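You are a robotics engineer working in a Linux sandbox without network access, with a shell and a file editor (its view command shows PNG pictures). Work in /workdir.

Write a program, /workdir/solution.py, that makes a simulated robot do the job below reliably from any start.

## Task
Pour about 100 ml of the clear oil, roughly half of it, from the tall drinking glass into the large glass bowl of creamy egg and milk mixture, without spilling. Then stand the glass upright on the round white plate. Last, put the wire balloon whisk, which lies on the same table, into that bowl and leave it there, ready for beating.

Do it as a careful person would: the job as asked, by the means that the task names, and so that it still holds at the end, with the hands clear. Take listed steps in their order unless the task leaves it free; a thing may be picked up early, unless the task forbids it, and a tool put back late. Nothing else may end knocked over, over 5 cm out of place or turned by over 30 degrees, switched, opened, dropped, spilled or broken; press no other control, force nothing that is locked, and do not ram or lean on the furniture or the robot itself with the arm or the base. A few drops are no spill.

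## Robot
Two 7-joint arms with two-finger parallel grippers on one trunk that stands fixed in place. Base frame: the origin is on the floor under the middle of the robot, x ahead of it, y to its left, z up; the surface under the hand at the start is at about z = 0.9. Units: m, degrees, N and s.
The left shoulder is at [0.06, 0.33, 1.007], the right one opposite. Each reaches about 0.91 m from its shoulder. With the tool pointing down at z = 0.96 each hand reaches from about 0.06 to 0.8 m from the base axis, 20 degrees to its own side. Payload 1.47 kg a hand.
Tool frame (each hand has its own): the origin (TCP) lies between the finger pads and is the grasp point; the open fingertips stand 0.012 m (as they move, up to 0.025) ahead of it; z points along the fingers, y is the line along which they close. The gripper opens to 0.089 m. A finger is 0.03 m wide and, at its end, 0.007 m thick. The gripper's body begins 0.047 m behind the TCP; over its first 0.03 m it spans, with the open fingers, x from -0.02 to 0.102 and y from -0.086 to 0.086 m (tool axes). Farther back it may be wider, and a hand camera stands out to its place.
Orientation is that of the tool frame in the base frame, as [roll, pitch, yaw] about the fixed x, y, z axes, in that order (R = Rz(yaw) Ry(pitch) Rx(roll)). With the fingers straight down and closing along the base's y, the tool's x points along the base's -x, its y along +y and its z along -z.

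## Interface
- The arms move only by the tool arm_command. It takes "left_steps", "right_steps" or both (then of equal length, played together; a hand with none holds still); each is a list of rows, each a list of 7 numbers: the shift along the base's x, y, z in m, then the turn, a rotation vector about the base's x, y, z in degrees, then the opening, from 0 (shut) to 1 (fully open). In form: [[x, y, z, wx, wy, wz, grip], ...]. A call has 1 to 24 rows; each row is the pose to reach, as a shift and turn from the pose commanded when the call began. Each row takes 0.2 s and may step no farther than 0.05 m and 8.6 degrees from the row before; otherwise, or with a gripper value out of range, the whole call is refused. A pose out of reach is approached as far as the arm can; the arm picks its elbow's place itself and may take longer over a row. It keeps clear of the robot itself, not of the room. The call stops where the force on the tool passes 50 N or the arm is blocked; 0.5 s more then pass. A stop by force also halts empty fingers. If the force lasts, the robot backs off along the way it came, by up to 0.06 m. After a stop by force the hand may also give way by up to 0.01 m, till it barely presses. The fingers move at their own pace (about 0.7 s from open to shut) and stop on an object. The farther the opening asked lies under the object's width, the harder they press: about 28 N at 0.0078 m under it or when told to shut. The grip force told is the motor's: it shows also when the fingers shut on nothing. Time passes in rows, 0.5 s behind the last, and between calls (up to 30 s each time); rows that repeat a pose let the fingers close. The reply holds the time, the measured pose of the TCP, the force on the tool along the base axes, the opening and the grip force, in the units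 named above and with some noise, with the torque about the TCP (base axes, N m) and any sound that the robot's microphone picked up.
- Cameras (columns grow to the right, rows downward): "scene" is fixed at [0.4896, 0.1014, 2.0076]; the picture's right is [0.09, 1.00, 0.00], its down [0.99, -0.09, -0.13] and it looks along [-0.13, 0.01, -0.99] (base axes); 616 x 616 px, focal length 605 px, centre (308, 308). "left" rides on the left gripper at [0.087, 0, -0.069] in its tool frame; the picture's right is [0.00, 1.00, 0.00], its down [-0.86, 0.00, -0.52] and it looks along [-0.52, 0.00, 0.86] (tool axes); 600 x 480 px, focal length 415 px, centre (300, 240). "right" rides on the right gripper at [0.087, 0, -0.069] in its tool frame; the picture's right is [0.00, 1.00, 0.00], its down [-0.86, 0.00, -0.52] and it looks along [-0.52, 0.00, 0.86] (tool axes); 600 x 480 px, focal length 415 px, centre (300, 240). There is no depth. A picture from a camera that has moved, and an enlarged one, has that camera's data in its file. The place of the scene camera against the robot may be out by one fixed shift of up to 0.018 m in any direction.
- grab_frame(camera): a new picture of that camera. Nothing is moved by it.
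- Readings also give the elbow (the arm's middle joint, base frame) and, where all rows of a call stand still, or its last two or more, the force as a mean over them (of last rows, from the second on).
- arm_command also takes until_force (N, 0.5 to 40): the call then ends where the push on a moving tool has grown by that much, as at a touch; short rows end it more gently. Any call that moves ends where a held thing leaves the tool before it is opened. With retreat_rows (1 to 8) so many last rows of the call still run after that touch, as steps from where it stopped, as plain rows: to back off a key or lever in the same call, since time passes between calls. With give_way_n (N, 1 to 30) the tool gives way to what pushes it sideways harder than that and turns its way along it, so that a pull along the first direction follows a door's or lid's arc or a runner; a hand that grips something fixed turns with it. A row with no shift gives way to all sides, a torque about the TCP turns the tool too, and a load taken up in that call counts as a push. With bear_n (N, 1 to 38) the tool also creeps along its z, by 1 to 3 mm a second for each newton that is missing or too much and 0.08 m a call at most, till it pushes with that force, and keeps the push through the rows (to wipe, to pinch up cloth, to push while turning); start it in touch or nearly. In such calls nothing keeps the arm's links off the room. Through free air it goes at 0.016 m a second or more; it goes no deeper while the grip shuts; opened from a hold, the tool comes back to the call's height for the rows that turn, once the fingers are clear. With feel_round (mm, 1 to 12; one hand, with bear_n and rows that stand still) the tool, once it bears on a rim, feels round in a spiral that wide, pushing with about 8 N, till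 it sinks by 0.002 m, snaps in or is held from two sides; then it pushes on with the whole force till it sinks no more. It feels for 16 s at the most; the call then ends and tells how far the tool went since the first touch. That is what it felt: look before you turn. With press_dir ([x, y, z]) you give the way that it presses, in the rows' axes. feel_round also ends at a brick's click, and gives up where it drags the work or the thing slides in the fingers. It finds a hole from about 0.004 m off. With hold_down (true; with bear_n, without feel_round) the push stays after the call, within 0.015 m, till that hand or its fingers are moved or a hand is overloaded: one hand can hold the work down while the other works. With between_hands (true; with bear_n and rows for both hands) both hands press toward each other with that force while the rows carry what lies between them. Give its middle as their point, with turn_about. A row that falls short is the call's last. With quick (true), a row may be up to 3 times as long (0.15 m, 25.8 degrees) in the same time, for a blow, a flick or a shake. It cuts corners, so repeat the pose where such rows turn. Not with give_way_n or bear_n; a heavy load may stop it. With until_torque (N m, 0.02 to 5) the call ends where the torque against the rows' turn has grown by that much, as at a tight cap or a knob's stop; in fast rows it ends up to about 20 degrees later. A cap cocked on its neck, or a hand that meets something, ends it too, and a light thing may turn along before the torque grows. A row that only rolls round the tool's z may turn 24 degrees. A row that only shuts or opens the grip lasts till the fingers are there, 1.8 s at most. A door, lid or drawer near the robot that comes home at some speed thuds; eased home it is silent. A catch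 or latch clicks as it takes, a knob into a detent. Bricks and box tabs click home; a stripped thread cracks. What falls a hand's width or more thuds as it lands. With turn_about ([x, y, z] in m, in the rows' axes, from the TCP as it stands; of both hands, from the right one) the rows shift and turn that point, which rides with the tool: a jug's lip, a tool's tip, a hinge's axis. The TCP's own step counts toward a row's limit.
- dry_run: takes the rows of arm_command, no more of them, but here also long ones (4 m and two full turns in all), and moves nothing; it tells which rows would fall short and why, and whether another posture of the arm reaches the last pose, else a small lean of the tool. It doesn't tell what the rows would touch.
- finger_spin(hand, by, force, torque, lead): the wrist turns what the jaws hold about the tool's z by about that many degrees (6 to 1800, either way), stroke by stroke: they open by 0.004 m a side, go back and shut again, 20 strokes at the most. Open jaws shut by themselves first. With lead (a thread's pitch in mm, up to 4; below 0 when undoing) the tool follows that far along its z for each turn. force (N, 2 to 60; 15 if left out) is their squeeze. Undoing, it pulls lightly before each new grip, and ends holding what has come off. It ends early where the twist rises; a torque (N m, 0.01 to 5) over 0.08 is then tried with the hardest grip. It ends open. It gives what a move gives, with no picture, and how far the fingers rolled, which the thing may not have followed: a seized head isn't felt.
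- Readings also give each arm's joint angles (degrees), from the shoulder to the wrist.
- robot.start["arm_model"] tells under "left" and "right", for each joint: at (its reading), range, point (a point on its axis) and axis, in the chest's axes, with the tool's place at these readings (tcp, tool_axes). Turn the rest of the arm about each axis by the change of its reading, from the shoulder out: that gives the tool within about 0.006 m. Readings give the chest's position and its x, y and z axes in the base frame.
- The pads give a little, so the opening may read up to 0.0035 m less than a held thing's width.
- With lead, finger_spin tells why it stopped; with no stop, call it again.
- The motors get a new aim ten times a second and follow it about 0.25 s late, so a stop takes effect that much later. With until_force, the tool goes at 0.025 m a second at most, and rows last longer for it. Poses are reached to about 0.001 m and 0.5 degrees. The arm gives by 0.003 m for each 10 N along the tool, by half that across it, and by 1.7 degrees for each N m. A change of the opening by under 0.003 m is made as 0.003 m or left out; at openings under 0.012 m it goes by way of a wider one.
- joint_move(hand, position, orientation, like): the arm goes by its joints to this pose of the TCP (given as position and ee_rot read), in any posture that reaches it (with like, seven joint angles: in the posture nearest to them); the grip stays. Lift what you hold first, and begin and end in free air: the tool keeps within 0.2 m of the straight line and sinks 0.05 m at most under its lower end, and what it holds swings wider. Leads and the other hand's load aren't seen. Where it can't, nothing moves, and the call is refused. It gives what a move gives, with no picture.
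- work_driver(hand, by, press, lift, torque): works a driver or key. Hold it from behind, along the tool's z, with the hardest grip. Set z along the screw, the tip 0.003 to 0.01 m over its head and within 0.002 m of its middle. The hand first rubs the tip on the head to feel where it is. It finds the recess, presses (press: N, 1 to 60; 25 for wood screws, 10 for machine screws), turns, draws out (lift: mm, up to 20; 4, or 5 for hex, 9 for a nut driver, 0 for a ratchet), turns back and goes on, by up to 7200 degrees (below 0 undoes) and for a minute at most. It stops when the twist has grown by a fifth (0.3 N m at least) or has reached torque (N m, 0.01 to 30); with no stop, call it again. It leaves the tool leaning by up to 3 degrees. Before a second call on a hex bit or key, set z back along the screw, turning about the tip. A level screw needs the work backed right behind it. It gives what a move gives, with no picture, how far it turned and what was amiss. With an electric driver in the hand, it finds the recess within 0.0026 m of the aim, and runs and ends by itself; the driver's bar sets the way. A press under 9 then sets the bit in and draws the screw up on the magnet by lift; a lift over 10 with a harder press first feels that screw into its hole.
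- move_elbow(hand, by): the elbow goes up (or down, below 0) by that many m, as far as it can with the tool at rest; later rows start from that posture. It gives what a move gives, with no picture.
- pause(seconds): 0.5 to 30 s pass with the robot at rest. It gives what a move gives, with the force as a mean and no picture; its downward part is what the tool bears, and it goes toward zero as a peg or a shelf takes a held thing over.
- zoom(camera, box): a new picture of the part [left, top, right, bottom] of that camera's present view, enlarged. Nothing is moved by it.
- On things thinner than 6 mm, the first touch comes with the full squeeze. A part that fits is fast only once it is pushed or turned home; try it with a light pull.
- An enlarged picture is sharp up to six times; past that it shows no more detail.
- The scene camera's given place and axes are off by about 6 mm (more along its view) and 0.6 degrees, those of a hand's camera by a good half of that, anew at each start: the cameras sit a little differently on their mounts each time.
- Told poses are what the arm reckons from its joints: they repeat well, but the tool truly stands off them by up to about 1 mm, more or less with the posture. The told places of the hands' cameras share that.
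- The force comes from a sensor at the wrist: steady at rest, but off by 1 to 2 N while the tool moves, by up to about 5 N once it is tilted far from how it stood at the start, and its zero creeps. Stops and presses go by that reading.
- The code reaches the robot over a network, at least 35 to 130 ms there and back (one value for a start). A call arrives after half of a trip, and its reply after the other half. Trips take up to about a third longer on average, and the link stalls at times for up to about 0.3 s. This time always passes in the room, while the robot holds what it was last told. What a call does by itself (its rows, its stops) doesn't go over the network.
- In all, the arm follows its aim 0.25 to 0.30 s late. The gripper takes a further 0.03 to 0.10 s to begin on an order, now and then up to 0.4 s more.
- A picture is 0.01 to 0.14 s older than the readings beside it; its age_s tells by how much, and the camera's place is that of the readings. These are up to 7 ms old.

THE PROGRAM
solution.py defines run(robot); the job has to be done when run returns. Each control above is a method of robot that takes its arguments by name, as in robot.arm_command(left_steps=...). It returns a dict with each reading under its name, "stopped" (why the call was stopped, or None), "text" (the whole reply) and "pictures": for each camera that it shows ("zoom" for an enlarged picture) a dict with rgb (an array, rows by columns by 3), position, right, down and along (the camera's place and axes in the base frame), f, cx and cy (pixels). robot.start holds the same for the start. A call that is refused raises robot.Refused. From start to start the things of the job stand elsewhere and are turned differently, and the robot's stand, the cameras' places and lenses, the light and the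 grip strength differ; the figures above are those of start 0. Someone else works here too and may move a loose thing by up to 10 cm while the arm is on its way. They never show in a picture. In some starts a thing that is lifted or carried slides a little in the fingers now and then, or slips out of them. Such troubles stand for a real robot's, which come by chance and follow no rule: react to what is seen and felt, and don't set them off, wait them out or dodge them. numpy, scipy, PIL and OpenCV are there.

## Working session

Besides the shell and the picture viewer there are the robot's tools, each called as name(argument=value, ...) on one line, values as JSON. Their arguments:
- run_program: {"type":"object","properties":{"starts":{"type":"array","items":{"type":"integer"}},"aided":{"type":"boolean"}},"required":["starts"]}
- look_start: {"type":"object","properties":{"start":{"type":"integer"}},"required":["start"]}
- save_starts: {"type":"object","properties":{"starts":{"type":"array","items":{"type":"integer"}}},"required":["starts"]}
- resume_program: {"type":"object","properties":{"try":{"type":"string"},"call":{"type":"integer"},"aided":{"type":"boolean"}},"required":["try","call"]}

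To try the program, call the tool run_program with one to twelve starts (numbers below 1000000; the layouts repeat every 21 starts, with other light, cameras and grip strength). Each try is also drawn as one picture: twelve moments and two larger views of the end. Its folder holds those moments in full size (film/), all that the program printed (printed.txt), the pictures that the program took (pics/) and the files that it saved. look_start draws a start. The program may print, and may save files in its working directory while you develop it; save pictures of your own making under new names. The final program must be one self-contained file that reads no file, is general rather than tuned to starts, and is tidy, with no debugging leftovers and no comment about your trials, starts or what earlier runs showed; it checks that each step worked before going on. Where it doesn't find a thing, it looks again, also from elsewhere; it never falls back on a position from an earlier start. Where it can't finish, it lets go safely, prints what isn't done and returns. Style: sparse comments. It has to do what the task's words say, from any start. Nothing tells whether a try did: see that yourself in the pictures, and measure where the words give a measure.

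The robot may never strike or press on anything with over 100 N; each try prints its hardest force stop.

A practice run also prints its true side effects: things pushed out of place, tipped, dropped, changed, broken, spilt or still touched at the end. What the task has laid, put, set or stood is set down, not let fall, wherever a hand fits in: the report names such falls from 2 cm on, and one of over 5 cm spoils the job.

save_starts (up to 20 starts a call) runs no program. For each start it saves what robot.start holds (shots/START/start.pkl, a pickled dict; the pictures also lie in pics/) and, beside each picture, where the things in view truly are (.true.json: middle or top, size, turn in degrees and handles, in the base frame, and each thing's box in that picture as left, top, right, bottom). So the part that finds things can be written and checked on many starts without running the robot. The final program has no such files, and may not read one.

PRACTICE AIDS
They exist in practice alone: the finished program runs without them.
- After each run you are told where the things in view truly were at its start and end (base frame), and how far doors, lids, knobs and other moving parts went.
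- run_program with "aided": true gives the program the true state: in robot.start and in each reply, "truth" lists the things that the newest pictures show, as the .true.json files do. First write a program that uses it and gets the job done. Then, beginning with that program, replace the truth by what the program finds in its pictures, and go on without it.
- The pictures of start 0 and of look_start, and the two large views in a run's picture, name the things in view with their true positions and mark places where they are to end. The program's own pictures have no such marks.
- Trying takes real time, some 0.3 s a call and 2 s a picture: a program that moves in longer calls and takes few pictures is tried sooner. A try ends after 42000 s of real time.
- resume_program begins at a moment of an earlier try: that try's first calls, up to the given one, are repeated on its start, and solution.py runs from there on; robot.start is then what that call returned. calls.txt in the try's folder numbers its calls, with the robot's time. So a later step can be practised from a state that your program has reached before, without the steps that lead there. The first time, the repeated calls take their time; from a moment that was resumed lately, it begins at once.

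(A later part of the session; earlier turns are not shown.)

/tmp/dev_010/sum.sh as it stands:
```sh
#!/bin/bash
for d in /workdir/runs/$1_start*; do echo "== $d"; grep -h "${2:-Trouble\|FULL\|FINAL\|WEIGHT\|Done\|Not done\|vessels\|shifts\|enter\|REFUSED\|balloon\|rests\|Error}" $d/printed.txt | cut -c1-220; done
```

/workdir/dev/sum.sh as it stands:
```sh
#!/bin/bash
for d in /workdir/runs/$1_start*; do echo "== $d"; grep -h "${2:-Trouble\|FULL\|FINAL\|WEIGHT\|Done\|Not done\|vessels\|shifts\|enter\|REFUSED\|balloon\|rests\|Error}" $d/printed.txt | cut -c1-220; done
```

run_program(starts=[13,14,15,16,17,18,19,20], aided=true)

```text
start 13: the program ran to its end; ended at 189 s after 122 calls; force stops 0; side effects: none; picture: runs/012_start13/film.png
truly, at the start (base frame, m): drinking glass middle [0.55, -0.07, 0.954], turned -90.0 degrees; large glass mixing bowl middle [0.6, 0.15, 0.952], turned -90.0 degrees; side plate middle [0.43, -0.21, 0.91], turned -90.0 degrees; balloon whisk middle [0.451, 0.43, 0.922], turned 0.0 degrees
truly, at the end (base frame, m): drinking glass middle [0.434, -0.21, 0.96], turned -123.0 degrees; large glass mixing bowl middle [0.6, 0.15, 0.952], turned -90.0 degrees; side plate middle [0.43, -0.21, 0.91], turned -90.0 degrees; balloon whisk middle [0.565, 0.164, 0.991], turned -30.0 degrees
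truly, parts that move: kitchen scale tare button slides from 0 (shut) to 2 (open) mm: -0 at the start, -0 to -0 on the way, -0 at the end
  0.9222] 0.22272632231125314 0.65
  [163.4] at left [0.3486 0.43   0.9297] [1.3, -46.8, -24.3, 163.1, -17.6, 47.7, -7.3] miss [ 0.0001  0.0004 -0.0003] [ 0.0972 -0.0994 -0.2515]
  [163.4] handle [0.4512 0.4303 0.9224] 0.41660941445076116 0.58
  [165.7] grip whisk 0.0208
  [167.9]       TRUE whisk [0.451 0.43  1.072] {'yaw': 0.0, 'tilt': 5}
  [167.9] at left [0.3482 0.4294 1.0797] [3.7, -49.3, -17.3, 140.2, -11.2, 73.1, -7.2] miss [-0.0004 -0.0006  0.    ] [-0.0966 -0.0008 -0.0257]
  [167.9] spot bowl 0.85 [0.5985 0.147 ] 0.41660941445076116 0.14
  [167.9] held whisk [ 0.0975 -0.0002  0.033 ] [0.9878 0.0012 0.1558] 0.79 0.0208
  [167.9] best 0.9338779216435495 -30
  [171.3]       TRUE whisk [0.55  0.176 1.106] {'yaw': -30.0, 'tilt': 28}
  [171.3] at left [0.4776 0.217  1.1684] [19.4, 9.1, -2.5, 70.6, -3.3, 114.9, -13.8] miss [0.0005 0.0003 0.0006] [-0.0277  0.0613 -0.2173]
  [171.3] again bowl scene 0.64 [0.597  0.1455]
  [171.3] held whisk [ 0.0958 -0.0008  0.0479] [ 0.9558 -0.0046  0.2939] 0.7 0.0208
  [173.5]       TRUE whisk [0.551 0.172 1.059] {'yaw': -30.0, 'tilt': 20}
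  [173.5] at left [0.4728 0.2172 1.1089] [19.0, -3.3, -2.5, 96.1, -2.0, 94.0, -14.0] miss [ 0.0004  0.0001 -0.0009] [-0.3052 -0.044   0.2893]
  [173.5] held whisk [ 0.0949 -0.0007  0.0485] [ 0.9535 -0.0041  0.3014] 0.67 0.0208
  [175.3]       TRUE whisk [0.552 0.172 1.024] {'yaw': -30.0, 'tilt': 19}
  [175.3] at left [0.4721 0.2171 1.072 ] [18.7, -4.9, -2.5, 104.0, -1.6, 86.9, -13.5] miss [-0.0007  0.0002 -0.0005] [ 0.1054  0.2337 -0.2102]
  [178.9]       TRUE whisk [0.552 0.172 0.995] {'yaw': -30.0, 'tilt': 19}
  [178.9] lower stopped in row 13 (left hand): the force on the tool changed by as much as was asked; the commanded pose now lies on the row's line, as far along as the tool got [0.4726 0.217  1.0439] [-0.1, 0.0, -0.1]
  [178.9] held whisk [ 0.0955 -0.0011  0.0489] [ 0.9519 -0.0055  0.3065] 0.66 0.0208
  [178.9] balloon [ 0.0333 -0.0178  0.0445] -23.94715914418245
  [180.9]       TRUE whisk [0.565 0.164 0.991] {'yaw': -30.0, 'tilt': 20}
  [182.7] at left [0.4805 0.2125 1.133 ] [18.5, -1.2, -2.0, 90.0, -1.4, 97.3, -13.7] miss [-0.0006  0.0001 -0.0004] [0. 0. 0.]
  [182.7] rests [0.557  0.1691 0.9752] 0.66
  [184.2] park left [(np.float64(0.67), array([0])), (np.float64(0.78), array([2])), (np.float64(1.14), array([1]))]
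  [187.2] parked left [0.3001 0.3303 1.2798] [10.6, -82.6, -11.5, 144.6, 5.9, 55.0, -18.5]
  [189.0] balloon [ 0.0415 -0.0236  0.0417] -19.575274287518837
Done.

start 14: the program ran to its end; ended at 185 s after 125 calls; force stops 0; side effects: none; picture: runs/012_start14/film.png
truly, at the start (base frame, m): drinking glass middle [0.6, -0.17, 0.954], turned -90.0 degrees; large glass mixing bowl middle [0.65, 0.05, 0.952], turned -90.0 degrees; side plate middle [0.48, -0.31, 0.91], turned -90.0 degrees; balloon whisk middle [0.501, 0.33, 0.922], turned 0.0 degrees
truly, at the end (base frame, m): drinking glass middle [0.483, -0.313, 0.96], turned -151.0 degrees; large glass mixing bowl middle [0.65, 0.05, 0.952], turned -90.0 degrees; side plate middle [0.48, -0.31, 0.91], turned -90.0 degrees; balloon whisk middle [0.619, 0.073, 0.991], turned -31.0 degrees
3311 0.9224] 0.2759986828752699 0.67
  [159.4] at left [0.3968 0.3307 0.9294] [7.3, -40.7, -8.5, 165.3, -10.3, 33.8, 7.5] miss [-0.0002  0.0001 -0.0006] [-0.1844 -0.4006  0.1017]
  [159.4] handle [0.5008 0.3304 0.9227] 0.06093712033088066 0.57
  [161.7] grip whisk 0.0207
  [163.9]       TRUE whisk [0.501 0.33  1.071] {'yaw': 0.0, 'tilt': 5}
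  [163.9] at left [0.3965 0.3304 1.079 ] [9.9, -46.4, -6.9, 143.4, -7.7, 61.5, 6.7] miss [-0.0003 -0.0003 -0.0004] [ 0.0002 -0.1     0.    ]
  [163.9] spot bowl 0.83 [0.6495 0.0555] 0.06093712033088066 0.14
  [163.9] held whisk [0.0951 0.0001 0.0428] [ 0.9651 -0.0003  0.2617] 0.73 0.0207
  [163.9] best 1.1769680736119972 -30
  [167.4]       TRUE whisk [0.601 0.082 1.109] {'yaw': -30.0, 'tilt': 25}
  [167.4] at left [0.5268 0.1266 1.1684] [22.5, 22.6, 2.3, 51.9, -1.7, 114.0, -5.8] miss [-0.      0.0001  0.0009] [ 0.2408  0.2391 -0.0301]
  [167.4] again bowl scene 0.79 [0.6495 0.0555]
  [167.4] held whisk [ 0.0948 -0.0004  0.044 ] [ 0.9647 -0.0034  0.2633] 0.7 0.0207
  [169.6]       TRUE whisk [0.601 0.082 1.049] {'yaw': -30.0, 'tilt': 25}
  [169.6] at left [0.5268 0.1264 1.1084] [22.0, 15.9, 2.5, 72.1, -1.4, 100.4, -5.7] miss [-0.0002  0.0003 -0.0002] [ 0.1094  0.2089 -0.1805]
  [169.6] held whisk [ 0.0943 -0.0004  0.0457] [ 0.9567 -0.0024  0.2912] 0.7 0.0207
  [171.5]       TRUE whisk [0.601 0.081 1.013] {'yaw': -31.0, 'tilt': 24}
  [171.5] at left [0.5264 0.127  1.0705] [21.6, 13.1, 2.6, 82.4, -1.1, 92.1, -6.3] miss [ 0.0002  0.0004 -0.0001] [-0.0759 -0.5682  0.3424]
  [174.3]       TRUE whisk [0.601 0.081 0.992] {'yaw': -31.0, 'tilt': 24}
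  [174.3] lower stopped in row 11 (left hand): the force on the tool changed by as much as was asked; the commanded pose now lies on the row's line, as far along as the tool got [0.5263 0.1264 1.0496] [0.5, -0.4, -0.1]
  [174.3] held whisk [ 0.0946 -0.0006  0.0442] [ 0.962  -0.0022  0.2732] 0.74 0.0207
  [174.3] balloon [ 0.032  -0.02    0.0538] -23.355646449905425
  [176.4]       TRUE whisk [0.619 0.073 0.991] {'yaw': -31.0, 'tilt': 21}
  [178.4] at left [0.5366 0.1205 1.1377] [21.9, 20.4, 3.0, 60.8, -1.5, 106.4, -6.1] miss [-0.0001 -0.0002 -0.0011] [-0.  -0.   0.1]
  [178.4] rests [0.6129 0.0797 0.9791] 0.67
  [179.8] park left [(np.float64(0.85), array([0])), (np.float64(0.93), array([2])), (np.float64(1.32), array([1]))]
  [183.0] parked left [0.2994 0.3297 1.2807] [12.0, -83.3, -11.5, 145.0, 4.2, 54.3, -16.6]
  [184.8] balloon [ 0.0445 -0.0231  0.0447] -20.167676386572325
Done.

start 15: the program ran to its end; ended at 193 s after 121 calls; force stops 0; side effects: none; picture: runs/012_start15/film.png
truly, at the start (base frame, m): drinking glass middle [0.6, -0.07, 0.954], turned -90.0 degrees; large glass mixing bowl middle [0.65, 0.15, 0.952], turned -90.0 degrees; side plate middle [0.48, -0.21, 0.91], turned -90.0 degrees; balloon whisk middle [0.501, 0.43, 0.922], turned 0.0 degrees
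truly, at the end (base frame, m): drinking glass middle [0.479, -0.209, 0.96], turned -135.0 degrees; large glass mixing bowl middle [0.65, 0.15, 0.952], turned -90.0 degrees; side plate middle [0.48, -0.21, 0.91], turned -90.0 degrees; balloon whisk middle [0.612, 0.16, 0.99], turned -15.0 degrees
3752204305 0.67
  [163.1] at left [0.3971 0.4296 0.9804] [4.6, -37.6, -21.2, 150.1, -11.8, 51.4, -7.2] miss [0.0004 0.0008 0.0004] [ 0.0988 -0.1989  0.0644]
  [163.1] handle [0.5027 0.4296 0.9224] 0.2500999799358679 0.68
  [165.7] at left [0.3976 0.4294 0.9298] [4.3, -33.5, -23.1, 156.2, -12.7, 41.3, -7.8] miss [-0.0001  0.0002 -0.0002] [ 0.0974 -0.0993 -0.3241]
  [165.7] handle [0.5012 0.4298 0.9225] 0.16349065450688005 0.65
  [168.0] grip whisk 0.0209
  [170.3]       TRUE whisk [0.501 0.429 1.072] {'yaw': 0.0, 'tilt': 5}
  [170.3] at left [0.398  0.4287 1.0799] [6.4, -39.2, -18.5, 134.9, -9.8, 68.0, -7.1] miss [ 0.0004 -0.0007  0.0001] [-0.0972  0.0994  0.4742]
  [170.3] spot bowl 0.89 [0.6495 0.1485] 0.16349065450688005 0.14
  [170.3] held whisk [0.0978 0.0003 0.0355] [0.9851 0.0012 0.1718] 0.77 0.0209
  [170.3] best 1.0807235315856853 -15
  [174.3]       TRUE whisk [0.597 0.163 1.111] {'yaw': -15.0, 'tilt': 24}
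  [174.3] at left [0.514  0.1854 1.1684] [19.1, 20.4, -2.7, 54.7, 1.6, 119.0, 2.4] miss [ 0.0002  0.0003 -0.0005] [ 0.0425 -0.0046 -0.2419]
  [174.3] again bowl scene 0.67 [0.6495 0.1485]
  [174.3] held whisk [0.0972 0.0004 0.0426] [0.9719 0.0034 0.2354] 0.77 0.0209
  [176.7]       TRUE whisk [0.598 0.162 1.06 ] {'yaw': -15.0, 'tilt': 20}
  [176.7] at left [0.5115 0.1849 1.1111] [19.7, 9.8, -2.4, 79.6, 0.7, 100.8, 2.8] miss [-0.0006 -0.0005  0.001 ] [-0.0616  0.1022 -0.2003]
  [176.7] held whisk [0.097  0.0001 0.053 ] [0.9426 0.0005 0.334 ] 0.71 0.0209
  [178.7]       TRUE whisk [0.599 0.162 1.032] {'yaw': -15.0, 'tilt': 14}
  [178.7] at left [0.5075 0.1873 1.0731] [19.7, 1.9, -2.2, 96.4, 0.4, 85.9, 2.5] miss [-0.0001  0.0008 -0.001 ] [0.1597 0.1525 0.0172]
  [182.0]       TRUE whisk [0.599 0.162 1.002] {'yaw': -15.0, 'tilt': 14}
  [182.0] lower None [0.5077 0.1871 1.0438] [0.4, 0.2, -0.5]
  [182.0] held whisk [ 0.0968 -0.0004  0.0535] [ 0.9446 -0.0055  0.3281] 0.74 0.0209
  [182.0] balloon [ 0.0362 -0.0082  0.0431] -23.55151151890086
  [184.2]       TRUE whisk [0.612 0.16  0.99 ] {'yaw': -15.0, 'tilt': 20}
  [186.1] at left [0.5145 0.1858 1.133 ] [19.2, 5.6, -1.9, 82.0, 0.5, 96.7, 2.4] miss [ 0.0002  0.0003 -0.0001] [0. 0. 0.]
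  [186.1] rests [0.6013 0.1632 0.9752] 0.68
  [187.6] park left [(np.float64(0.72), array([0])), (np.float64(0.83), array([2])), (np.float64(1.15), array([1]))]
  [190.5] parked left [0.3    0.33   1.2806] [16.4, -84.0, -12.3, 144.8, -1.3, 54.4, -12.6]
  [192.3] balloon [ 0.0427 -0.0103  0.0419] -19.495956457490088
Done.

start 16: the program ran to its end; ended at 183 s after 124 calls; force stops 0; side effects: none; picture: runs/012_start16/film.png
truly, at the start (base frame, m): drinking glass middle [0.55, -0.07, 0.954], turned -90.0 degrees; large glass mixing bowl middle [0.6, 0.15, 0.952], turned -90.0 degrees; side plate middle [0.43, -0.21, 0.91], turned -90.0 degrees; balloon whisk middle [0.451, 0.43, 0.922], turned 0.0 degrees
truly, at the end (base frame, m): drinking glass middle [0.43, -0.21, 0.96], turned -121.0 degrees; large glass mixing bowl middle [0.6, 0.15, 0.952], turned -90.0 degrees; side plate middle [0.43, -0.21, 0.91], turned -90.0 degrees; balloon whisk middle [0.569, 0.172, 0.991], turned -31.0 degrees
.7] at left [0.3474 0.4303 0.9801] [1.6, -50.1, -21.2, 156.6, -14.8, 57.4, -8.1] miss [0.0001 0.0001 0.0001] [-0.0966  0.0002  0.098 ]
  [155.7] handle [0.4528 0.4302 0.9214] 0.35030320583646557 0.66
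  [158.0] at left [0.3479 0.4295 0.9298] [1.2, -46.9, -24.0, 163.3, -17.7, 47.7, -7.2] miss [ 0.0001 -0.0001 -0.0002] [-0.096  -0.1005  0.0245]
  [158.0] handle [0.4508 0.4296 0.922 ] 0.17504803744354439 0.67
  [160.2] grip whisk 0.0207
  [162.4]       TRUE whisk [0.45  0.43  1.071] {'yaw': 0.0, 'tilt': 5}
  [162.4] at left [0.3472 0.4292 1.0793] [3.7, -49.3, -17.3, 140.1, -11.1, 73.5, -7.3] miss [-0.0007 -0.0003 -0.0005] [ 0.1952 -0.2988 -0.0491]
  [162.4] spot bowl 0.83 [0.5985 0.1545] 0.17504803744354439 0.14
  [162.4] held whisk [0.0976 0.0002 0.0341] [ 0.9875 -0.0005  0.1579] 0.79 0.0207
  [162.4] best 0.9250162302266883 -30
  [165.6]       TRUE whisk [0.552 0.182 1.112] {'yaw': -30.0, 'tilt': 24}
  [165.6] at left [0.4775 0.2249 1.1693] [19.4, 8.1, -3.3, 71.7, -3.6, 114.2, -14.9] miss [0.     0.0003 0.0006] [-0.0583  0.5138 -0.0468]
  [165.6] again bowl scene 0.79 [0.5985 0.1545]
  [165.6] held whisk [ 0.0964 -0.0007  0.045 ] [ 0.9707 -0.011   0.2399] 0.75 0.0207
  [167.7]       TRUE whisk [0.554 0.179 1.06 ] {'yaw': -31.0, 'tilt': 20}
  [167.7] at left [0.4768 0.2255 1.1116] [18.7, 0.3, -3.4, 91.3, -2.0, 98.6, -15.4] miss [ 0.0004 -0.0001 -0.0003] [ 0.1399 -0.4112 -0.0553]
  [167.7] held whisk [ 0.0957 -0.0009  0.0459] [ 0.9687 -0.0141  0.2479] 0.72 0.0207
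  [169.5]       TRUE whisk [0.554 0.179 1.025] {'yaw': -31.0, 'tilt': 19}
  [169.5] at left [0.477  0.2256 1.0752] [18.6, -1.3, -3.3, 99.2, -2.2, 91.7, -15.1] miss [0.0003 0.0001 0.0003] [-0.0498 -0.1527 -0.1671]
  [172.7]       TRUE whisk [0.555 0.179 0.995] {'yaw': -31.0, 'tilt': 19}
  [172.7] lower None [0.4772 0.2251 1.0451] [0.3, -0.7, 0.5]
  [172.7] held whisk [ 0.095  -0.0011  0.0504] [ 0.9578 -0.0108  0.2873] 0.7 0.0207
  [172.7] balloon [ 0.03   -0.0171  0.0353] -26.300651565585117
  [174.9]       TRUE whisk [0.569 0.172 0.991] {'yaw': -31.0, 'tilt': 21}
  [176.6] at left [0.4903 0.2186 1.1332] [18.3, 3.7, -2.8, 83.8, -1.9, 102.0, -15.2] miss [-0.0001  0.0005 -0.0006] [0. 0. 0.]
  [176.6] rests [0.5544 0.1823 0.9693] 0.68
  [178.0] park left [(np.float64(0.7), array([0])), (np.float64(0.8), array([2])), (np.float64(1.16), array([1]))]
  [181.2] parked left [0.2997 0.3302 1.2798] [12.6, -83.5, -11.8, 145.1, 3.4, 54.3, -16.5]
  [182.9] balloon [ 0.0369 -0.0194  0.0345] -20.32803215138708
Done.

start 17: the program ran to its end; ended at 208 s after 142 calls; force stops 0; side effects: none; picture: runs/012_start17/film.png
truly, at the start (base frame, m): drinking glass middle [0.6, -0.07, 0.954], turned -90.0 degrees; large glass mixing bowl middle [0.65, 0.15, 0.952], turned -90.0 degrees; side plate middle [0.48, -0.21, 0.91], turned -90.0 degrees; balloon whisk middle [0.501, 0.43, 0.922], turned 0.0 degrees
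truly, at the end (base frame, m): drinking glass middle [0.484, -0.208, 0.96], turned -139.0 degrees; large glass mixing bowl middle [0.65, 0.15, 0.952], turned -90.0 degrees; side plate middle [0.48, -0.21, 0.91], turned -90.0 degrees; balloon whisk middle [0.614, 0.159, 0.991], turned -17.0 degrees
 [180.8] at left [0.3932 0.4345 0.9795] [3.4, -38.1, -21.4, 150.6, -11.3, 51.5, -9.9] miss [-0.0003 -0.0001 -0.0005] [ 0.1932 -0.0015 -0.0164]
  [180.8] handle [0.4986 0.434  0.9215] -0.2336215639333823 0.66
  [183.2] at left [0.3939 0.4345 0.9293] [3.1, -33.8, -23.0, 156.4, -12.3, 41.7, -10.2] miss [ 0.0003  0.0001 -0.0007] [-0.1952 -0.2988  0.2151]
  [183.2] handle [0.4983 0.4334 0.9229] -0.31330245878473845 0.62
  [185.3] grip whisk 0.0207
  [187.5]       TRUE whisk [0.497 0.434 1.072] {'yaw': 0.0, 'tilt': 5}
  [187.5] at left [0.3935 0.4339 1.0796] [3.8, -39.1, -17.4, 135.0, -8.7, 68.5, -9.6] miss [-0.0004 -0.0006  0.0003] [-0.001 -0.1    0.1  ]
  [187.5] spot bowl 0.86 [0.6495 0.1485] -0.31330245878473845 0.14
  [187.5] held whisk [0.0993 0.0001 0.0309] [ 0.9891 -0.0005  0.1475] 0.74 0.0207
  [187.5] best 1.1122259642020231 -15
  [191.0]       TRUE whisk [0.596 0.165 1.109] {'yaw': -14.0, 'tilt': 25}
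  [191.0] at left [0.5125 0.1863 1.168 ] [17.4, 21.9, -0.2, 52.5, 0.7, 120.9, 2.8] miss [-0.0001  0.0009  0.001 ] [-0.0548  0.2417 -0.2983]
  [191.0] again bowl scene 0.76 [0.6495 0.1485]
  [191.0] held whisk [0.1002 0.0007 0.033 ] [0.9877 0.0019 0.1565] 0.76 0.0207
  [193.2]       TRUE whisk [0.595 0.164 1.049] {'yaw': -15.0, 'tilt': 25}
  [193.2] at left [0.512  0.1855 1.1073] [17.3, 14.8, 0.0, 73.3, 0.7, 107.0, 2.3] miss [ 0.0001 -0.0004 -0.0011] [ 0.1977 -0.2631  0.2371]
  [193.2] held whisk [ 0.0971 -0.0012  0.0483] [ 0.9579 -0.0092  0.2869] 0.73 0.0207
  [194.8]       TRUE whisk [0.601 0.162 1.029] {'yaw': -15.0, 'tilt': 17}
  [194.8] at left [0.5105 0.1856 1.0746] [17.4, 5.2, 0.1, 91.8, 0.4, 90.1, 2.4] miss [ 0.0007 -0.0001  0.0006] [-0.1228  0.2675 -0.3625]
  [198.0]       TRUE whisk [0.6   0.163 0.998] {'yaw': -15.0, 'tilt': 17}
  [198.0] lower None [0.5104 0.1861 1.0442] [0.2, -0.3, -1.1]
  [198.0] held whisk [ 0.0965 -0.0013  0.0502] [ 0.953  -0.0108  0.3029] 0.71 0.0207
  [198.0] balloon [ 0.0355 -0.0072  0.0402] -24.832000872663432
  [199.9]       TRUE whisk [0.614 0.159 0.991] {'yaw': -17.0, 'tilt': 19}
  [201.7] at left [0.5209 0.1826 1.1334] [17.2, 10.1, 0.4, 75.8, 0.4, 101.3, 2.5] miss [-0.0004 -0.0007 -0.0002] [0. 0. 0.]
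  [201.7] rests [0.606  0.1614 0.9772] 0.65
  [203.0] park left [(np.float64(0.75), array([0])), (np.float64(0.86), array([2])), (np.float64(1.18), array([1]))]
  [206.2] parked left [0.3001 0.3306 1.2801] [14.8, -83.7, -12.1, 144.9, 0.7, 54.3, -14.2]
  [207.9] balloon [ 0.0463 -0.0156  0.0438] -19.535036725457264
Done.

start 18: the program ran to its end; ended at 224 s after 158 calls; force stops 0; side effects: none; picture: runs/012_start18/film.png
truly, at the start (base frame, m): drinking glass middle [0.55, -0.07, 0.954], turned -90.0 degrees; large glass mixing bowl middle [0.6, 0.15, 0.952], turned -90.0 degrees; side plate middle [0.43, -0.21, 0.91], turned -90.0 degrees; balloon whisk middle [0.451, 0.43, 0.922], turned 0.0 degrees
truly, at the end (base frame, m): drinking glass middle [0.427, -0.207, 0.96], turned -139.0 degrees; large glass mixing bowl middle [0.6, 0.15, 0.952], turned -90.0 degrees; side plate middle [0.43, -0.21, 0.91], turned -90.0 degrees; balloon whisk middle [0.568, 0.17, 0.991], turned -31.0 degrees
0.43   0.9219] 0.26774633676029375 0.63
  [198.6] at left [0.3466 0.4292 0.9296] [1.0, -47.4, -24.2, 163.5, -17.4, 47.8, -7.9] miss [ 0.0001 -0.0003 -0.0004] [0.0963 0.1002 0.2937]
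  [198.6] handle [0.4523 0.4296 0.9216] 0.040552243729475065 0.62
  [200.8] grip whisk 0.0208
  [203.0]       TRUE whisk [0.451 0.429 1.072] {'yaw': 0.0, 'tilt': 5}
  [203.0] at left [0.3467 0.4284 1.08  ] [3.5, -49.7, -17.2, 140.3, -11.0, 73.2, -7.7] miss [ 0.0001 -0.0008  0.0004] [-0.0966 -0.1    -0.026 ]
  [203.0] spot bowl 0.84 [0.5985 0.1545] 0.040552243729475065 0.14
  [203.0] held whisk [ 0.0985 -0.0004  0.035 ] [ 0.9859 -0.0021  0.1674] 0.81 0.0208
  [203.0] best 0.9147818440412484 -30
  [206.4]       TRUE whisk [0.551 0.182 1.111] {'yaw': -30.0, 'tilt': 24}
  [206.4] at left [0.4764 0.2249 1.1691] [19.1, 7.5, -3.2, 72.5, -3.3, 113.7, -15.1] miss [0.0002 0.     0.0001] [0.0207 0.1779 0.0024]
  [206.4] again bowl scene 0.76 [0.5985 0.1545]
  [206.4] held whisk [ 0.0985 -0.0004  0.0396] [ 0.978  -0.0032  0.2084] 0.75 0.0208
  [208.5]       TRUE whisk [0.551 0.182 1.055] {'yaw': -30.0, 'tilt': 22}
  [208.5] at left [0.4748 0.2263 1.1098] [18.7, 1.2, -3.1, 90.4, -2.7, 100.2, -14.6] miss [-0.0002  0.0006 -0.    ] [-0.0404 -0.2431 -0.0966]
  [208.5] held whisk [ 0.0988 -0.      0.0386] [ 0.9798 -0.0028  0.2002] 0.73 0.0208
  [210.3]       TRUE whisk [0.552 0.182 1.018] {'yaw': -30.0, 'tilt': 22}
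  [210.3] at left [0.4756 0.2261 1.0729] [18.6, 0.4, -2.9, 97.4, -2.8, 94.0, -14.3] miss [0.0004 0.0001 0.0002] [ 0.2146  0.1663 -0.0748]
  [213.4]       TRUE whisk [0.553 0.181 0.994] {'yaw': -30.0, 'tilt': 22}
  [213.4] lower stopped in row 13 (left hand): the force on the tool changed by as much as was asked; the commanded pose now lies on the row's line, as far along as the tool got [0.4758 0.2261 1.0481] [0.6, -0.1, 0.4]
  [213.4] held whisk [ 0.0964 -0.001   0.0443] [ 0.9705 -0.0086  0.2408] 0.69 0.0208
  [213.4] balloon [ 0.0294 -0.0147  0.0406] -26.033660166441088
  [215.4]       TRUE whisk [0.568 0.17  0.991] {'yaw': -31.0, 'tilt': 20}
  [217.4] at left [0.4915 0.2174 1.1358] [18.4, 6.6, -2.4, 79.6, -2.5, 105.7, -14.5] miss [-0.0009  0.0004 -0.0003] [0. 0. 0.]
  [217.4] rests [0.5558 0.1794 0.9754] 0.71
  [218.7] park left [(np.float64(0.72), array([0])), (np.float64(0.81), array([2])), (np.float64(1.17), array([1]))]
  [221.7] parked left [0.3005 0.3293 1.2806] [10.7, -82.5, -11.2, 144.6, 5.6, 54.7, -17.9]
  [223.4] balloon [ 0.0386 -0.023   0.0426] -19.142216453994635
Done.

start 19: the program ran to its end; ended at 189 s after 123 calls; force stops 0; side effects: none; picture: runs/012_start19/film.png
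truly, at the start (base frame, m): drinking glass middle [0.6, -0.07, 0.954], turned -90.0 degrees; large glass mixing bowl middle [0.65, 0.15, 0.952], turned -90.0 degrees; side plate middle [0.48, -0.21, 0.91], turned -90.0 degrees; balloon whisk middle [0.501, 0.43, 0.922], turned 0.0 degrees
truly, at the end (base frame, m): drinking glass middle [0.478, -0.205, 0.96], turned -135.0 degrees; large glass mixing bowl middle [0.65, 0.15, 0.952], turned -90.0 degrees; side plate middle [0.48, -0.21, 0.91], turned -90.0 degrees; balloon whisk middle [0.613, 0.157, 0.991], turned -17.0 degrees
.2] at left [0.399  0.4298 0.9792] [3.1, -42.6, -21.8, 156.2, -12.9, 43.2, -8.3] miss [ 0.0005 -0.0009 -0.0008] [-0.2779  0.1006 -0.1449]
  [160.2] handle [0.5034 0.4305 0.9219] 0.049147037466841584 0.67
  [162.7] at left [0.3984 0.4304 0.9296] [2.9, -37.9, -24.7, 161.8, -13.6, 33.3, -9.6] miss [-0.      0.     -0.0004] [ 0.2784 -0.0996  0.0613]
  [162.7] handle [0.5014 0.4299 0.9224] -0.0674181359540997 0.61
  [165.2] grip whisk 0.0208
  [167.4]       TRUE whisk [0.501 0.43  1.07 ] {'yaw': 0.0, 'tilt': 5}
  [167.4] at left [0.3985 0.4305 1.0792] [5.2, -44.6, -18.9, 140.8, -10.2, 60.8, -7.7] miss [ 0.0001  0.0001 -0.0004] [-0.0926 -0.1002 -0.0372]
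  [167.4] spot bowl 0.84 [0.654 0.147] -0.0674181359540997 0.14
  [167.4] held whisk [0.0922 0.0003 0.0478] [0.9518 0.0051 0.3066] 0.72 0.0208
  [167.4] best 0.9537583760371802 -15
  [171.3]       TRUE whisk [0.601 0.161 1.113] {'yaw': -15.0, 'tilt': 23}
  [171.3] at left [0.5176 0.1828 1.1683] [19.0, 10.8, -1.4, 69.0, 0.2, 106.0, 3.0] miss [-0.0002 -0.0004  0.0002] [-0.1703  0.2971 -0.0062]
  [171.3] again bowl scene 0.78 [0.6525 0.147 ]
  [171.3] held whisk [ 0.0895 -0.0012  0.0603] [ 0.9165 -0.0055  0.3999] 0.68 0.0208
  [173.5]       TRUE whisk [0.602 0.16  1.065] {'yaw': -15.0, 'tilt': 17}
  [173.5] at left [0.5138 0.184  1.1117] [18.9, 0.9, -1.1, 92.0, 0.2, 87.6, 2.6] miss [-0.      0.0005  0.    ] [ 0.0254 -0.0839 -0.176 ]
  [173.5] held whisk [ 0.087  -0.0013  0.0707] [ 0.8703 -0.008   0.4925] 0.66 0.0208
  [175.4]       TRUE whisk [0.601 0.159 1.038] {'yaw': -16.0, 'tilt': 11}
  [175.4] at left [0.5092 0.1849 1.0757] [18.8, -5.9, -0.9, 107.0, 0.0, 73.5, 2.5] miss [-0.0005  0.0001 -0.0001] [ 0.0635 -0.1257  0.0148]
  [178.6]       TRUE whisk [0.602 0.159 1.008] {'yaw': -16.0, 'tilt': 11}
  [178.6] lower None [0.5097 0.1851 1.0456] [-0.3, -0.1, -1.6]
  [178.6] held whisk [ 0.0869 -0.0024  0.078 ] [ 0.8413 -0.0171  0.5402] 0.68 0.0208
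  [178.6] balloon [ 0.0341 -0.0074  0.0302] -27.305023310960763
  [180.9]       TRUE whisk [0.613 0.157 0.991] {'yaw': -17.0, 'tilt': 20}
  [182.9] at left [0.5022 0.1875 1.1353] [18.4, -6.1, -0.6, 97.3, 0.1, 83.3, 2.4] miss [ 0.0004 -0.0003  0.    ] [0. 0. 0.]
  [182.9] rests [0.6055 0.16   0.9712] 0.6
  [184.2] park left [(np.float64(0.65), array([0])), (np.float64(0.8), array([2])), (np.float64(1.11), array([1]))]
  [186.9] parked left [0.3    0.3298 1.2797] [16.2, -84.1, -12.3, 145.0, -0.8, 54.4, -12.8]
  [188.7] balloon [ 0.0432 -0.0152  0.0386] -18.973140300067893
Done.

start 20: the program ran to its end; ended at 192 s after 123 calls; force stops 0; side effects: none; picture: runs/012_start20/film.png
truly, at the start (base frame, m): drinking glass middle [0.55, -0.02, 0.954], turned -90.0 degrees; large glass mixing bowl middle [0.6, 0.2, 0.952], turned -90.0 degrees; side plate middle [0.43, -0.16, 0.91], turned -90.0 degrees; balloon whisk middle [0.451, 0.48, 0.922], turned 0.0 degrees
truly, at the end (base frame, m): drinking glass middle [0.429, -0.155, 0.96], turned -135.0 degrees; large glass mixing bowl middle [0.6, 0.2, 0.952], turned -90.0 degrees; side plate middle [0.43, -0.16, 0.91], turned -90.0 degrees; balloon whisk middle [0.566, 0.215, 0.991], turned -32.0 degrees
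 0.63
  [162.6] at left [0.3473 0.4794 0.9811] [-17.5, -42.0, -13.0, 153.5, -1.9, 54.4, -26.5] miss [-0.     -0.0004  0.0011] [ 0.1919  0.1023 -0.3657]
  [162.6] handle [0.4524 0.4806 0.9219] 0.2566062272984923 0.64
  [165.2] at left [0.3469 0.4801 0.9293] [-17.3, -38.4, -14.6, 160.1, -2.5, 44.2, -28.1] miss [-0.0005 -0.     -0.0007] [-0.0966 -0.0004  0.0307]
  [165.2] handle [0.4507 0.4806 0.9226] 0.19587127225601225 0.65
  [167.7] grip whisk 0.0208
  [170.1]       TRUE whisk [0.451 0.48  1.071] {'yaw': 0.0, 'tilt': 5}
  [170.1] at left [0.3472 0.4803 1.0791] [-16.5, -42.5, -11.4, 137.8, -1.4, 70.5, -25.3] miss [ 0.0003  0.0002 -0.0002] [0. 0. 0.]
  [170.1] spot bowl 0.86 [0.603 0.198] 0.19587127225601225 0.14
  [170.1] held whisk [0.0986 0.     0.0331] [0.9882 0.001  0.1535] 0.78 0.0208
  [170.1] best 0.9032107926184629 -30
  [173.7]       TRUE whisk [0.555 0.225 1.11 ] {'yaw': -30.0, 'tilt': 25}
  [173.7] at left [0.4816 0.2681 1.1692] [0.7, 7.3, 12.4, 73.0, -6.7, 114.2, -19.1] miss [ 0.0006 -0.0002  0.0008] [-0.0675  0.0065  0.2731]
  [173.7] again bowl scene 0.75 [0.603 0.198]
  [173.7] held whisk [ 0.099  -0.0005  0.0387] [0.9792 0.0009 0.2028] 0.73 0.0208
  [176.0]       TRUE whisk [0.555 0.225 1.055] {'yaw': -30.0, 'tilt': 22}
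  [176.0] at left [0.4783 0.2693 1.1091] [-0.6, 0.1, 11.4, 91.9, -4.1, 99.7, -19.4] miss [-0.0006  0.0004 -0.0005] [-0.0238 -0.0994 -0.159 ]
  [176.0] held whisk [ 0.0974 -0.0017  0.0422] [ 0.9737 -0.0056  0.2276] 0.71 0.0208
  [177.8]       TRUE whisk [0.556 0.222 1.022] {'yaw': -31.0, 'tilt': 21}
  [177.8] at left [0.4787 0.2678 1.0736] [-0.8, -2.2, 11.0, 100.4, -3.1, 91.9, -20.1] miss [-0.0007 -0.0003  0.0002] [0.0841 0.1194 0.1935]
  [181.1]       TRUE whisk [0.557 0.221 0.992] {'yaw': -31.0, 'tilt': 21}
  [181.1] lower None [0.4796 0.2678 1.0441] [0.4, -0.3, 0.2]
  [181.1] held whisk [ 0.0981 -0.0007  0.0338] [ 0.9868 -0.0022  0.1621] 0.72 0.0208
  [181.1] balloon [ 0.0356 -0.0229  0.0585] -20.02661467154621
  [183.2]       TRUE whisk [0.566 0.215 0.991] {'yaw': -32.0, 'tilt': 20}
  [185.3] at left [0.4938 0.2595 1.1317] [0.2, 3.2, 11.5, 84.6, -4.0, 102.4, -19.2] miss [-0.0003  0.      0.0004] [0. 0. 0.]
  [185.3] rests [0.5639 0.2192 0.9836] 0.71
  [186.9] park left [(np.float64(0.68), array([0])), (np.float64(0.79), array([2])), (np.float64(1.11), array([1]))]
  [190.0] parked left [0.3002 0.3295 1.2792] [-4.4, -80.0, -8.7, 144.2, 22.8, 58.1, -32.2]
  [191.9] balloon [ 0.0413 -0.0267  0.0484] -20.634544518540558
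Done.
```

```bash
cd /workdir; dev/sum.sh 012 "Trouble\|FULL\|FINAL\|WEIGHT\|Done\|Not done\|enter\|REFUSED\|Error\|does not\|lying"
```

```text
== /workdir/runs/012_start13
  [36.5] enter glass right 3.545721664750117 -15
  [72.4] WEIGHT before -3.743 0.027
  [117.8] WEIGHT after -2.853 0.031
  [126.8] FULL 212.44770187169513 POURED 103.48193354427734
  [142.2] stood [ 0.4345 -0.2113  1.0137] [-0.0078 -0.0039  1.    ] 0.725 FINAL 107.0603733867283
  [155.7] enter whisk left 2.4000425122695126 75
Done.
== /workdir/runs/012_start14
  [35.6] enter glass right 3.4347378529490786 -15
  [71.3] WEIGHT before -4.45 0.014
  [116.7] WEIGHT after -3.677 0.013
  [126.0] FULL 212.44770187169513 POURED 103.48193354427734
  [141.7] stood [ 0.482  -0.3146  1.0137] [-0.0057  0.0001  1.    ] 0.7416666666666667 FINAL 108.84294064676048
  [152.0] enter whisk left 2.673683218520114 68
Done.
== /workdir/runs/012_start15
  [35.2] enter glass right 3.341304737137685 -15
  [75.0] WEIGHT before -4.81 0.014
  [121.6] WEIGHT after -3.958 0.027
  [131.2] FULL 212.44770187169513 POURED 105.27337285455502
  [147.4] stood [ 0.4793 -0.2117  1.0131] [-0.017   0.011   0.9998] 0.8083333333333333 FINAL 108.84294064676048
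  [157.6] enter whisk left 2.3648179452649254 75
Done.
== /workdir/runs/012_start16
  [34.2] enter glass right 3.522315676231515 -15
  [68.5] WEIGHT before -3.872 0.059
  [113.3] WEIGHT after -3.087 0.012
  [122.3] FULL 212.44770187169513 POURED 103.48193354427734
  [137.4] stood [ 0.4305 -0.2106  1.0131] [0.0007 0.001  1.    ] 0.7333333333333333 FINAL 105.27337285455502
  [150.6] enter whisk left 2.3926671481650303 75
Done.
== /workdir/runs/012_start17
  [34.2] enter glass right 3.337143043600266 -15
  [68.5] WEIGHT before -4.96 0.029
  [113.1] WEIGHT after -3.992 0.031
  [124.9] FULL 210.40839218819613 POURED 96.04161820168504
  [140.0] stood [ 0.4826 -0.2088  1.0134] [-0.0023 -0.0018  1.    ] 0.6916666666666667 FINAL 96.04161820168504
  [149.5] enter whisk left 2.3748127656334703 75
Trouble: stopped in row 6 (left hand): the held thing left the tool; the commanded pose is now the measured one.
  [166.4] lying 0.3999381363391876 [0.5012 0.4349]
  [175.6] enter whisk left 2.3639269998702366 75
Done.
== /workdir/runs/012_start18
  [36.1] enter glass right 3.51733633660602 -15
Trouble: the glass has slid in the fingers.
  [69.8] stood [ 0.5517 -0.0704  1.0079] [-0.0063  0.004   1.    ] 1.0 FINAL 8.147777545671573
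  [83.3] enter glass right 3.4357840484281326 -15
  [108.2] WEIGHT before -4.913 0.019
  [153.1] WEIGHT after -4.16 0.028
  [162.2] FULL 214.4917531612831 POURED 101.92976785514315
  [177.9] stood [ 0.4279 -0.2106  1.0142] [-0.0085  0.0225  0.9997] 0.825 FINAL 105.52598483386531
  [190.9] enter whisk left 2.364683691094208 75
Done.
== /workdir/runs/012_start19
  [35.0] enter glass right 3.350360651546458 -15
  [71.3] WEIGHT before -1.237 0.03
  [117.2] WEIGHT after -0.472 0.031
  [127.0] FULL 212.44770187169513 POURED 103.48193354427734
  [143.2] stood [ 0.4799 -0.207   1.0137] [-0.0034 -0.0061  1.    ] 0.8166666666666667 FINAL 105.27337285455502
  [153.9] enter whisk left 2.3978232359326026 68
Done.
== /workdir/runs/012_start20
  [35.2] enter glass right 3.4767032863306713 -15
  [72.9] WEIGHT before -3.083 0.068
  [119.5] WEIGHT after -2.493 0.074
  [129.6] FULL 214.4917531612831 POURED 101.92976785514315
  [146.1] stood [ 0.4287 -0.1566  1.0143] [0.0043 0.0005 1.    ] 0.85 FINAL 101.92976785514315
  [157.2] enter whisk left 2.2128686341900927 75
Done.
```

```bash
cd /workdir; cut -c1-170 runs/012_start18/printed.txt | grep -v " at right\| at left" | head -90
```

```text
  [] park left [(np.float64(0.73), array([0])), (np.float64(0.77), array([2]))]
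  [5.5]       TRUE glass [ 0.55  -0.07   0.954] {'yaw': -90.0, 'tilt': 0}
  [5.5]       TRUE bowl [0.6   0.15  0.952] {'yaw': -90.0, 'tilt': 0}
  [5.5]       TRUE plate [ 0.43 -0.21  0.91] {'yaw': -90.0, 'tilt': 0}
  [5.5]       TRUE whisk [0.451 0.43  0.922] {'yaw': 0.0, 'tilt': 5}
  [5.5] parked left [0.3001 0.3299 1.2794] [-13.5, -78.5, -7.4, 143.2, 31.6, 62.2, -39.7]
  [5.5] park right [(np.float64(0.72), array([0])), (np.float64(0.75), array([1]))]
  [10.9] parked right [ 0.3    -0.3305  1.28  ] [-17.1, -78.0, -7.0, 142.8, 34.8, 64.0, -42.3]
  [10.9] mount left [ 0.0022 -0.0024  0.0014 -0.2008] 1.0
  [10.9] mount right [ 0.0019 -0.0028 -0.0044 -0.2403] 0.9895833333333334
  [10.9] spot glass 0.69 [ 0.5554 -0.0627] 0.0 0.7
  [10.9] spot bowl 0.86 [0.606  0.1605] 0.0 0.7
  [10.9] spot plate 0.81 [ 0.4335 -0.2025] 0.0 0.7
  [10.9] shifts [[-0.0115, -0.0021], [-0.0019, -0.0065], [-0.0135, -0.0075], [-0.0015, -0.0075]]
  [10.9] vessels [[0.685, -0.308, 0.1, 1.0], [0.692, -0.315, 0.108, 1.0], [0.985, -0.278, 0.105, 1.0], [0.782, -0.408, 0.05, 1.0]]
  [10.9] spot whisk 0.38 [0.4509 0.4318] 0.0 0.7
  [10.9] spot glass 0.65 [ 0.5493 -0.0688] 0.0 0.14
  [10.9] spot bowl 0.84 [0.5985 0.1545] 0.0 0.14
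  [10.9] spot plate 0.79 [ 0.4275 -0.21  ] 0.0 0.14
  [36.1] jump right [40.4, -19.5, 22.8, 128.8, -72.6, 70.2, 106.8] [ 40. -20.  23. 129. -73.  70. 107.]
  [36.1] enter glass right 3.51733633660602 -15
  [36.1] spot glass 0.85 [ 0.5514 -0.0716] 0.0 0.14
  [36.1] rim [ 0.552  -0.0718  1.0068] 1.0
  [38.2] rim [ 0.5512 -0.0717  1.0076] 0.99
  [38.2] again bowl scene 0.84 [0.5985 0.1545]
  [40.0] rim [ 0.5514 -0.0714  1.008 ] 0.98
  [41.4] rim [ 0.551  -0.0713  1.0077] 1.0
  [43.0] rim [ 0.5508 -0.0711  1.0073] 0.98
  [44.8] grip glass 0.0752
  [46.1]       TRUE glass [ 0.549 -0.071  0.959] {'yaw': -93.0, 'tilt': 1}
  [46.1] held glass [ 0.0318  0.0003 -0.0044] [ 0.9682 -0.026  -0.2489] 0.99 0.0768
  [48.4]       TRUE glass [ 0.548 -0.07   1.086] {'yaw': -93.0, 'tilt': 2}
  [50.0]       TRUE glass [ 0.548 -0.07   1.127] {'yaw': -92.0, 'tilt': 2}
  [51.5] held glass [ 0.0281  0.0005 -0.0041] [ 0.9761 -0.0356 -0.2145] 0.92 0.0776
  [51.5] oil_depth 0.0401 0.0395 0.38
  [53.0]       TRUE glass [ 0.55 -0.07  1.11] {'yaw': -92.0, 'tilt': 0}
  [54.5] held glass [ 0.028   0.0004 -0.004 ] [ 0.976  -0.0363 -0.2147] 0.93 0.0776
  [54.5] oil_depth 0.0392 0.0395 0.4
  [56.0]       TRUE glass [ 0.55  -0.07   1.089] {'yaw': -93.0, 'tilt': 1}
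  [57.6] held glass [ 0.0276  0.0002 -0.0041] [ 0.9752 -0.0375 -0.218 ] 0.95 0.0776
  [57.6] oil_depth 0.0391 0.04 0.39
  [57.6] spot bowl 0.84 [0.5985 0.1545] 0.0 0.14
  [57.6] held glass [ 0.0276  0.0004 -0.0041] [ 0.9755 -0.0356 -0.217 ] 0.92 0.0776
Trouble: the glass has slid in the fingers.
  [59.5] held glass [ 0.0279  0.0001 -0.0042] [ 0.976  -0.036  -0.2149] 0.91 0.0776
  [61.7]       TRUE glass [ 0.55  -0.07   0.995] {'yaw': -93.0, 'tilt': 1}
  [61.7] held glass [ 0.0276  0.0004 -0.0041] [ 0.9756 -0.0363 -0.2164] 0.96 0.0776
  [63.5]       TRUE glass [ 0.55  -0.07   0.967] {'yaw': -93.0, 'tilt': 0}
  [65.5]       TRUE glass [ 0.55  -0.07   0.954] {'yaw': -93.0, 'tilt': 0}
  [65.5] lower stopped in row 7 (right hand): the force on the tool changed by as much as was asked; the commanded pose now lies on the row's line, as far along as the to
  [65.5] held glass [ 0.0278  0.0002 -0.0042] [ 0.9753 -0.0361 -0.2179] 0.99 0.0776
  [65.5] stands [ 0.5509 -0.0711  1.0074] [ 0.0019 -0.0059  1.    ]
  [69.8] oil_depth 0.041 0.042 0.4
  [69.8] stood [ 0.5517 -0.0704  1.0079] [-0.0063  0.004   1.    ] 1.0 FINAL 8.147777545671573
  [72.1] park right [(np.float64(0.89), array([0])), (np.float64(1.15), array([2])), (np.float64(1.23), array([1]))]
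  [74.9] parked right [ 0.3001 -0.3297  1.2793] [58.2, -93.6, -12.5, 141.9, -43.4, 70.3, 21.9]
  [74.9] spot glass 0.64 [ 0.5497 -0.0675] 0.0 0.14
  [74.9] spot bowl 0.84 [0.5985 0.1545] 0.0 0.14
  [74.9] spot plate 0.8 [ 0.4275 -0.21  ] 0.0 0.14
  [83.3] jump right [41.0, -18.8, 22.6, 128.4, -73.0, 71.0, 107.0] [ 40. -19.  23. 129. -73.  70. 107.]
  [83.3] enter glass right 3.4357840484281326 -15
  [83.3] spot glass 0.85 [ 0.5518 -0.071 ] 0.0 0.14
  [83.3] rim [ 0.5521 -0.0712  1.0072] 1.0
  [85.4] rim [ 0.5516 -0.071   1.0079] 1.0
  [85.4] again bowl scene 0.84 [0.5985 0.1545]
  [87.2] rim [ 0.5518 -0.0705  1.008 ] 0.99
  [88.8] rim [ 0.5515 -0.0706  1.0077] 1.0
  [90.1] rim [ 0.5511 -0.0707  1.0072] 0.98
  [91.8] grip glass 0.0748
  [93.0]       TRUE glass [ 0.551 -0.071  0.968] {'yaw': -94.0, 'tilt': 0}
  [93.0] held glass [ 0.0421  0.0005 -0.0059] [ 0.9667 -0.0029 -0.2561] 0.99 0.0748
  [95.3]       TRUE glass [ 0.551 -0.069  1.092] {'yaw': -94.0, 'tilt': 3}
  [95.3] spot bowl 0.84 [0.5985 0.1545] 0.0 0.14
  [95.3] held glass [ 0.0437  0.0002 -0.0042] [ 0.9765  0.006  -0.2156] 0.93 0.0744
  [95.3] best 2.6384333023609408 (0, -1)
  [98.5]       TRUE glass [0.597 0.116 1.09 ] {'yaw': -79.0, 'tilt': 1}
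  [98.5] again bowl scene 0.62 [0.5985 0.1545]
  [98.5] held glass [ 0.0442  0.0007 -0.0042] [ 0.9763  0.0063 -0.2161] 0.99 0.0744
  [108.2] WEIGHT before -4.913 0.019
  [112.8]       TRUE glass [0.597 0.091 1.083] {'yaw': -76.0, 'tilt': 35}
  [112.8] again bowl scene 0.62 [0.5985 0.1545]
  [112.8] held glass [ 0.0432  0.0005 -0.0039] [ 0.9765  0.0096 -0.2153] 1.0 0.0744
  [122.5]       TRUE glass [0.598 0.089 1.087] {'yaw': -68.0, 'tilt': 61}
  [122.5] held glass [ 0.0429 -0.0002 -0.0039] [ 0.9747  0.0101 -0.2231] 0.81 0.0744
  [137.4]       TRUE glass [0.598 0.09  1.083] {'yaw': -75.0, 'tilt': 44}
  [142.6]       TRUE glass [0.598 0.115 1.075] {'yaw': -79.0, 'tilt': 1}
  [143.6]       TRUE glass [0.598 0.115 1.091] {'yaw': -79.0, 'tilt': 1}
  [153.1] WEIGHT after -4.16 0.028
  [153.1] TILT 64.19999999999982
  [154.7]       TRUE glass [0.598 0.115 1.131] {'yaw': -79.0, 'tilt': 0}
```

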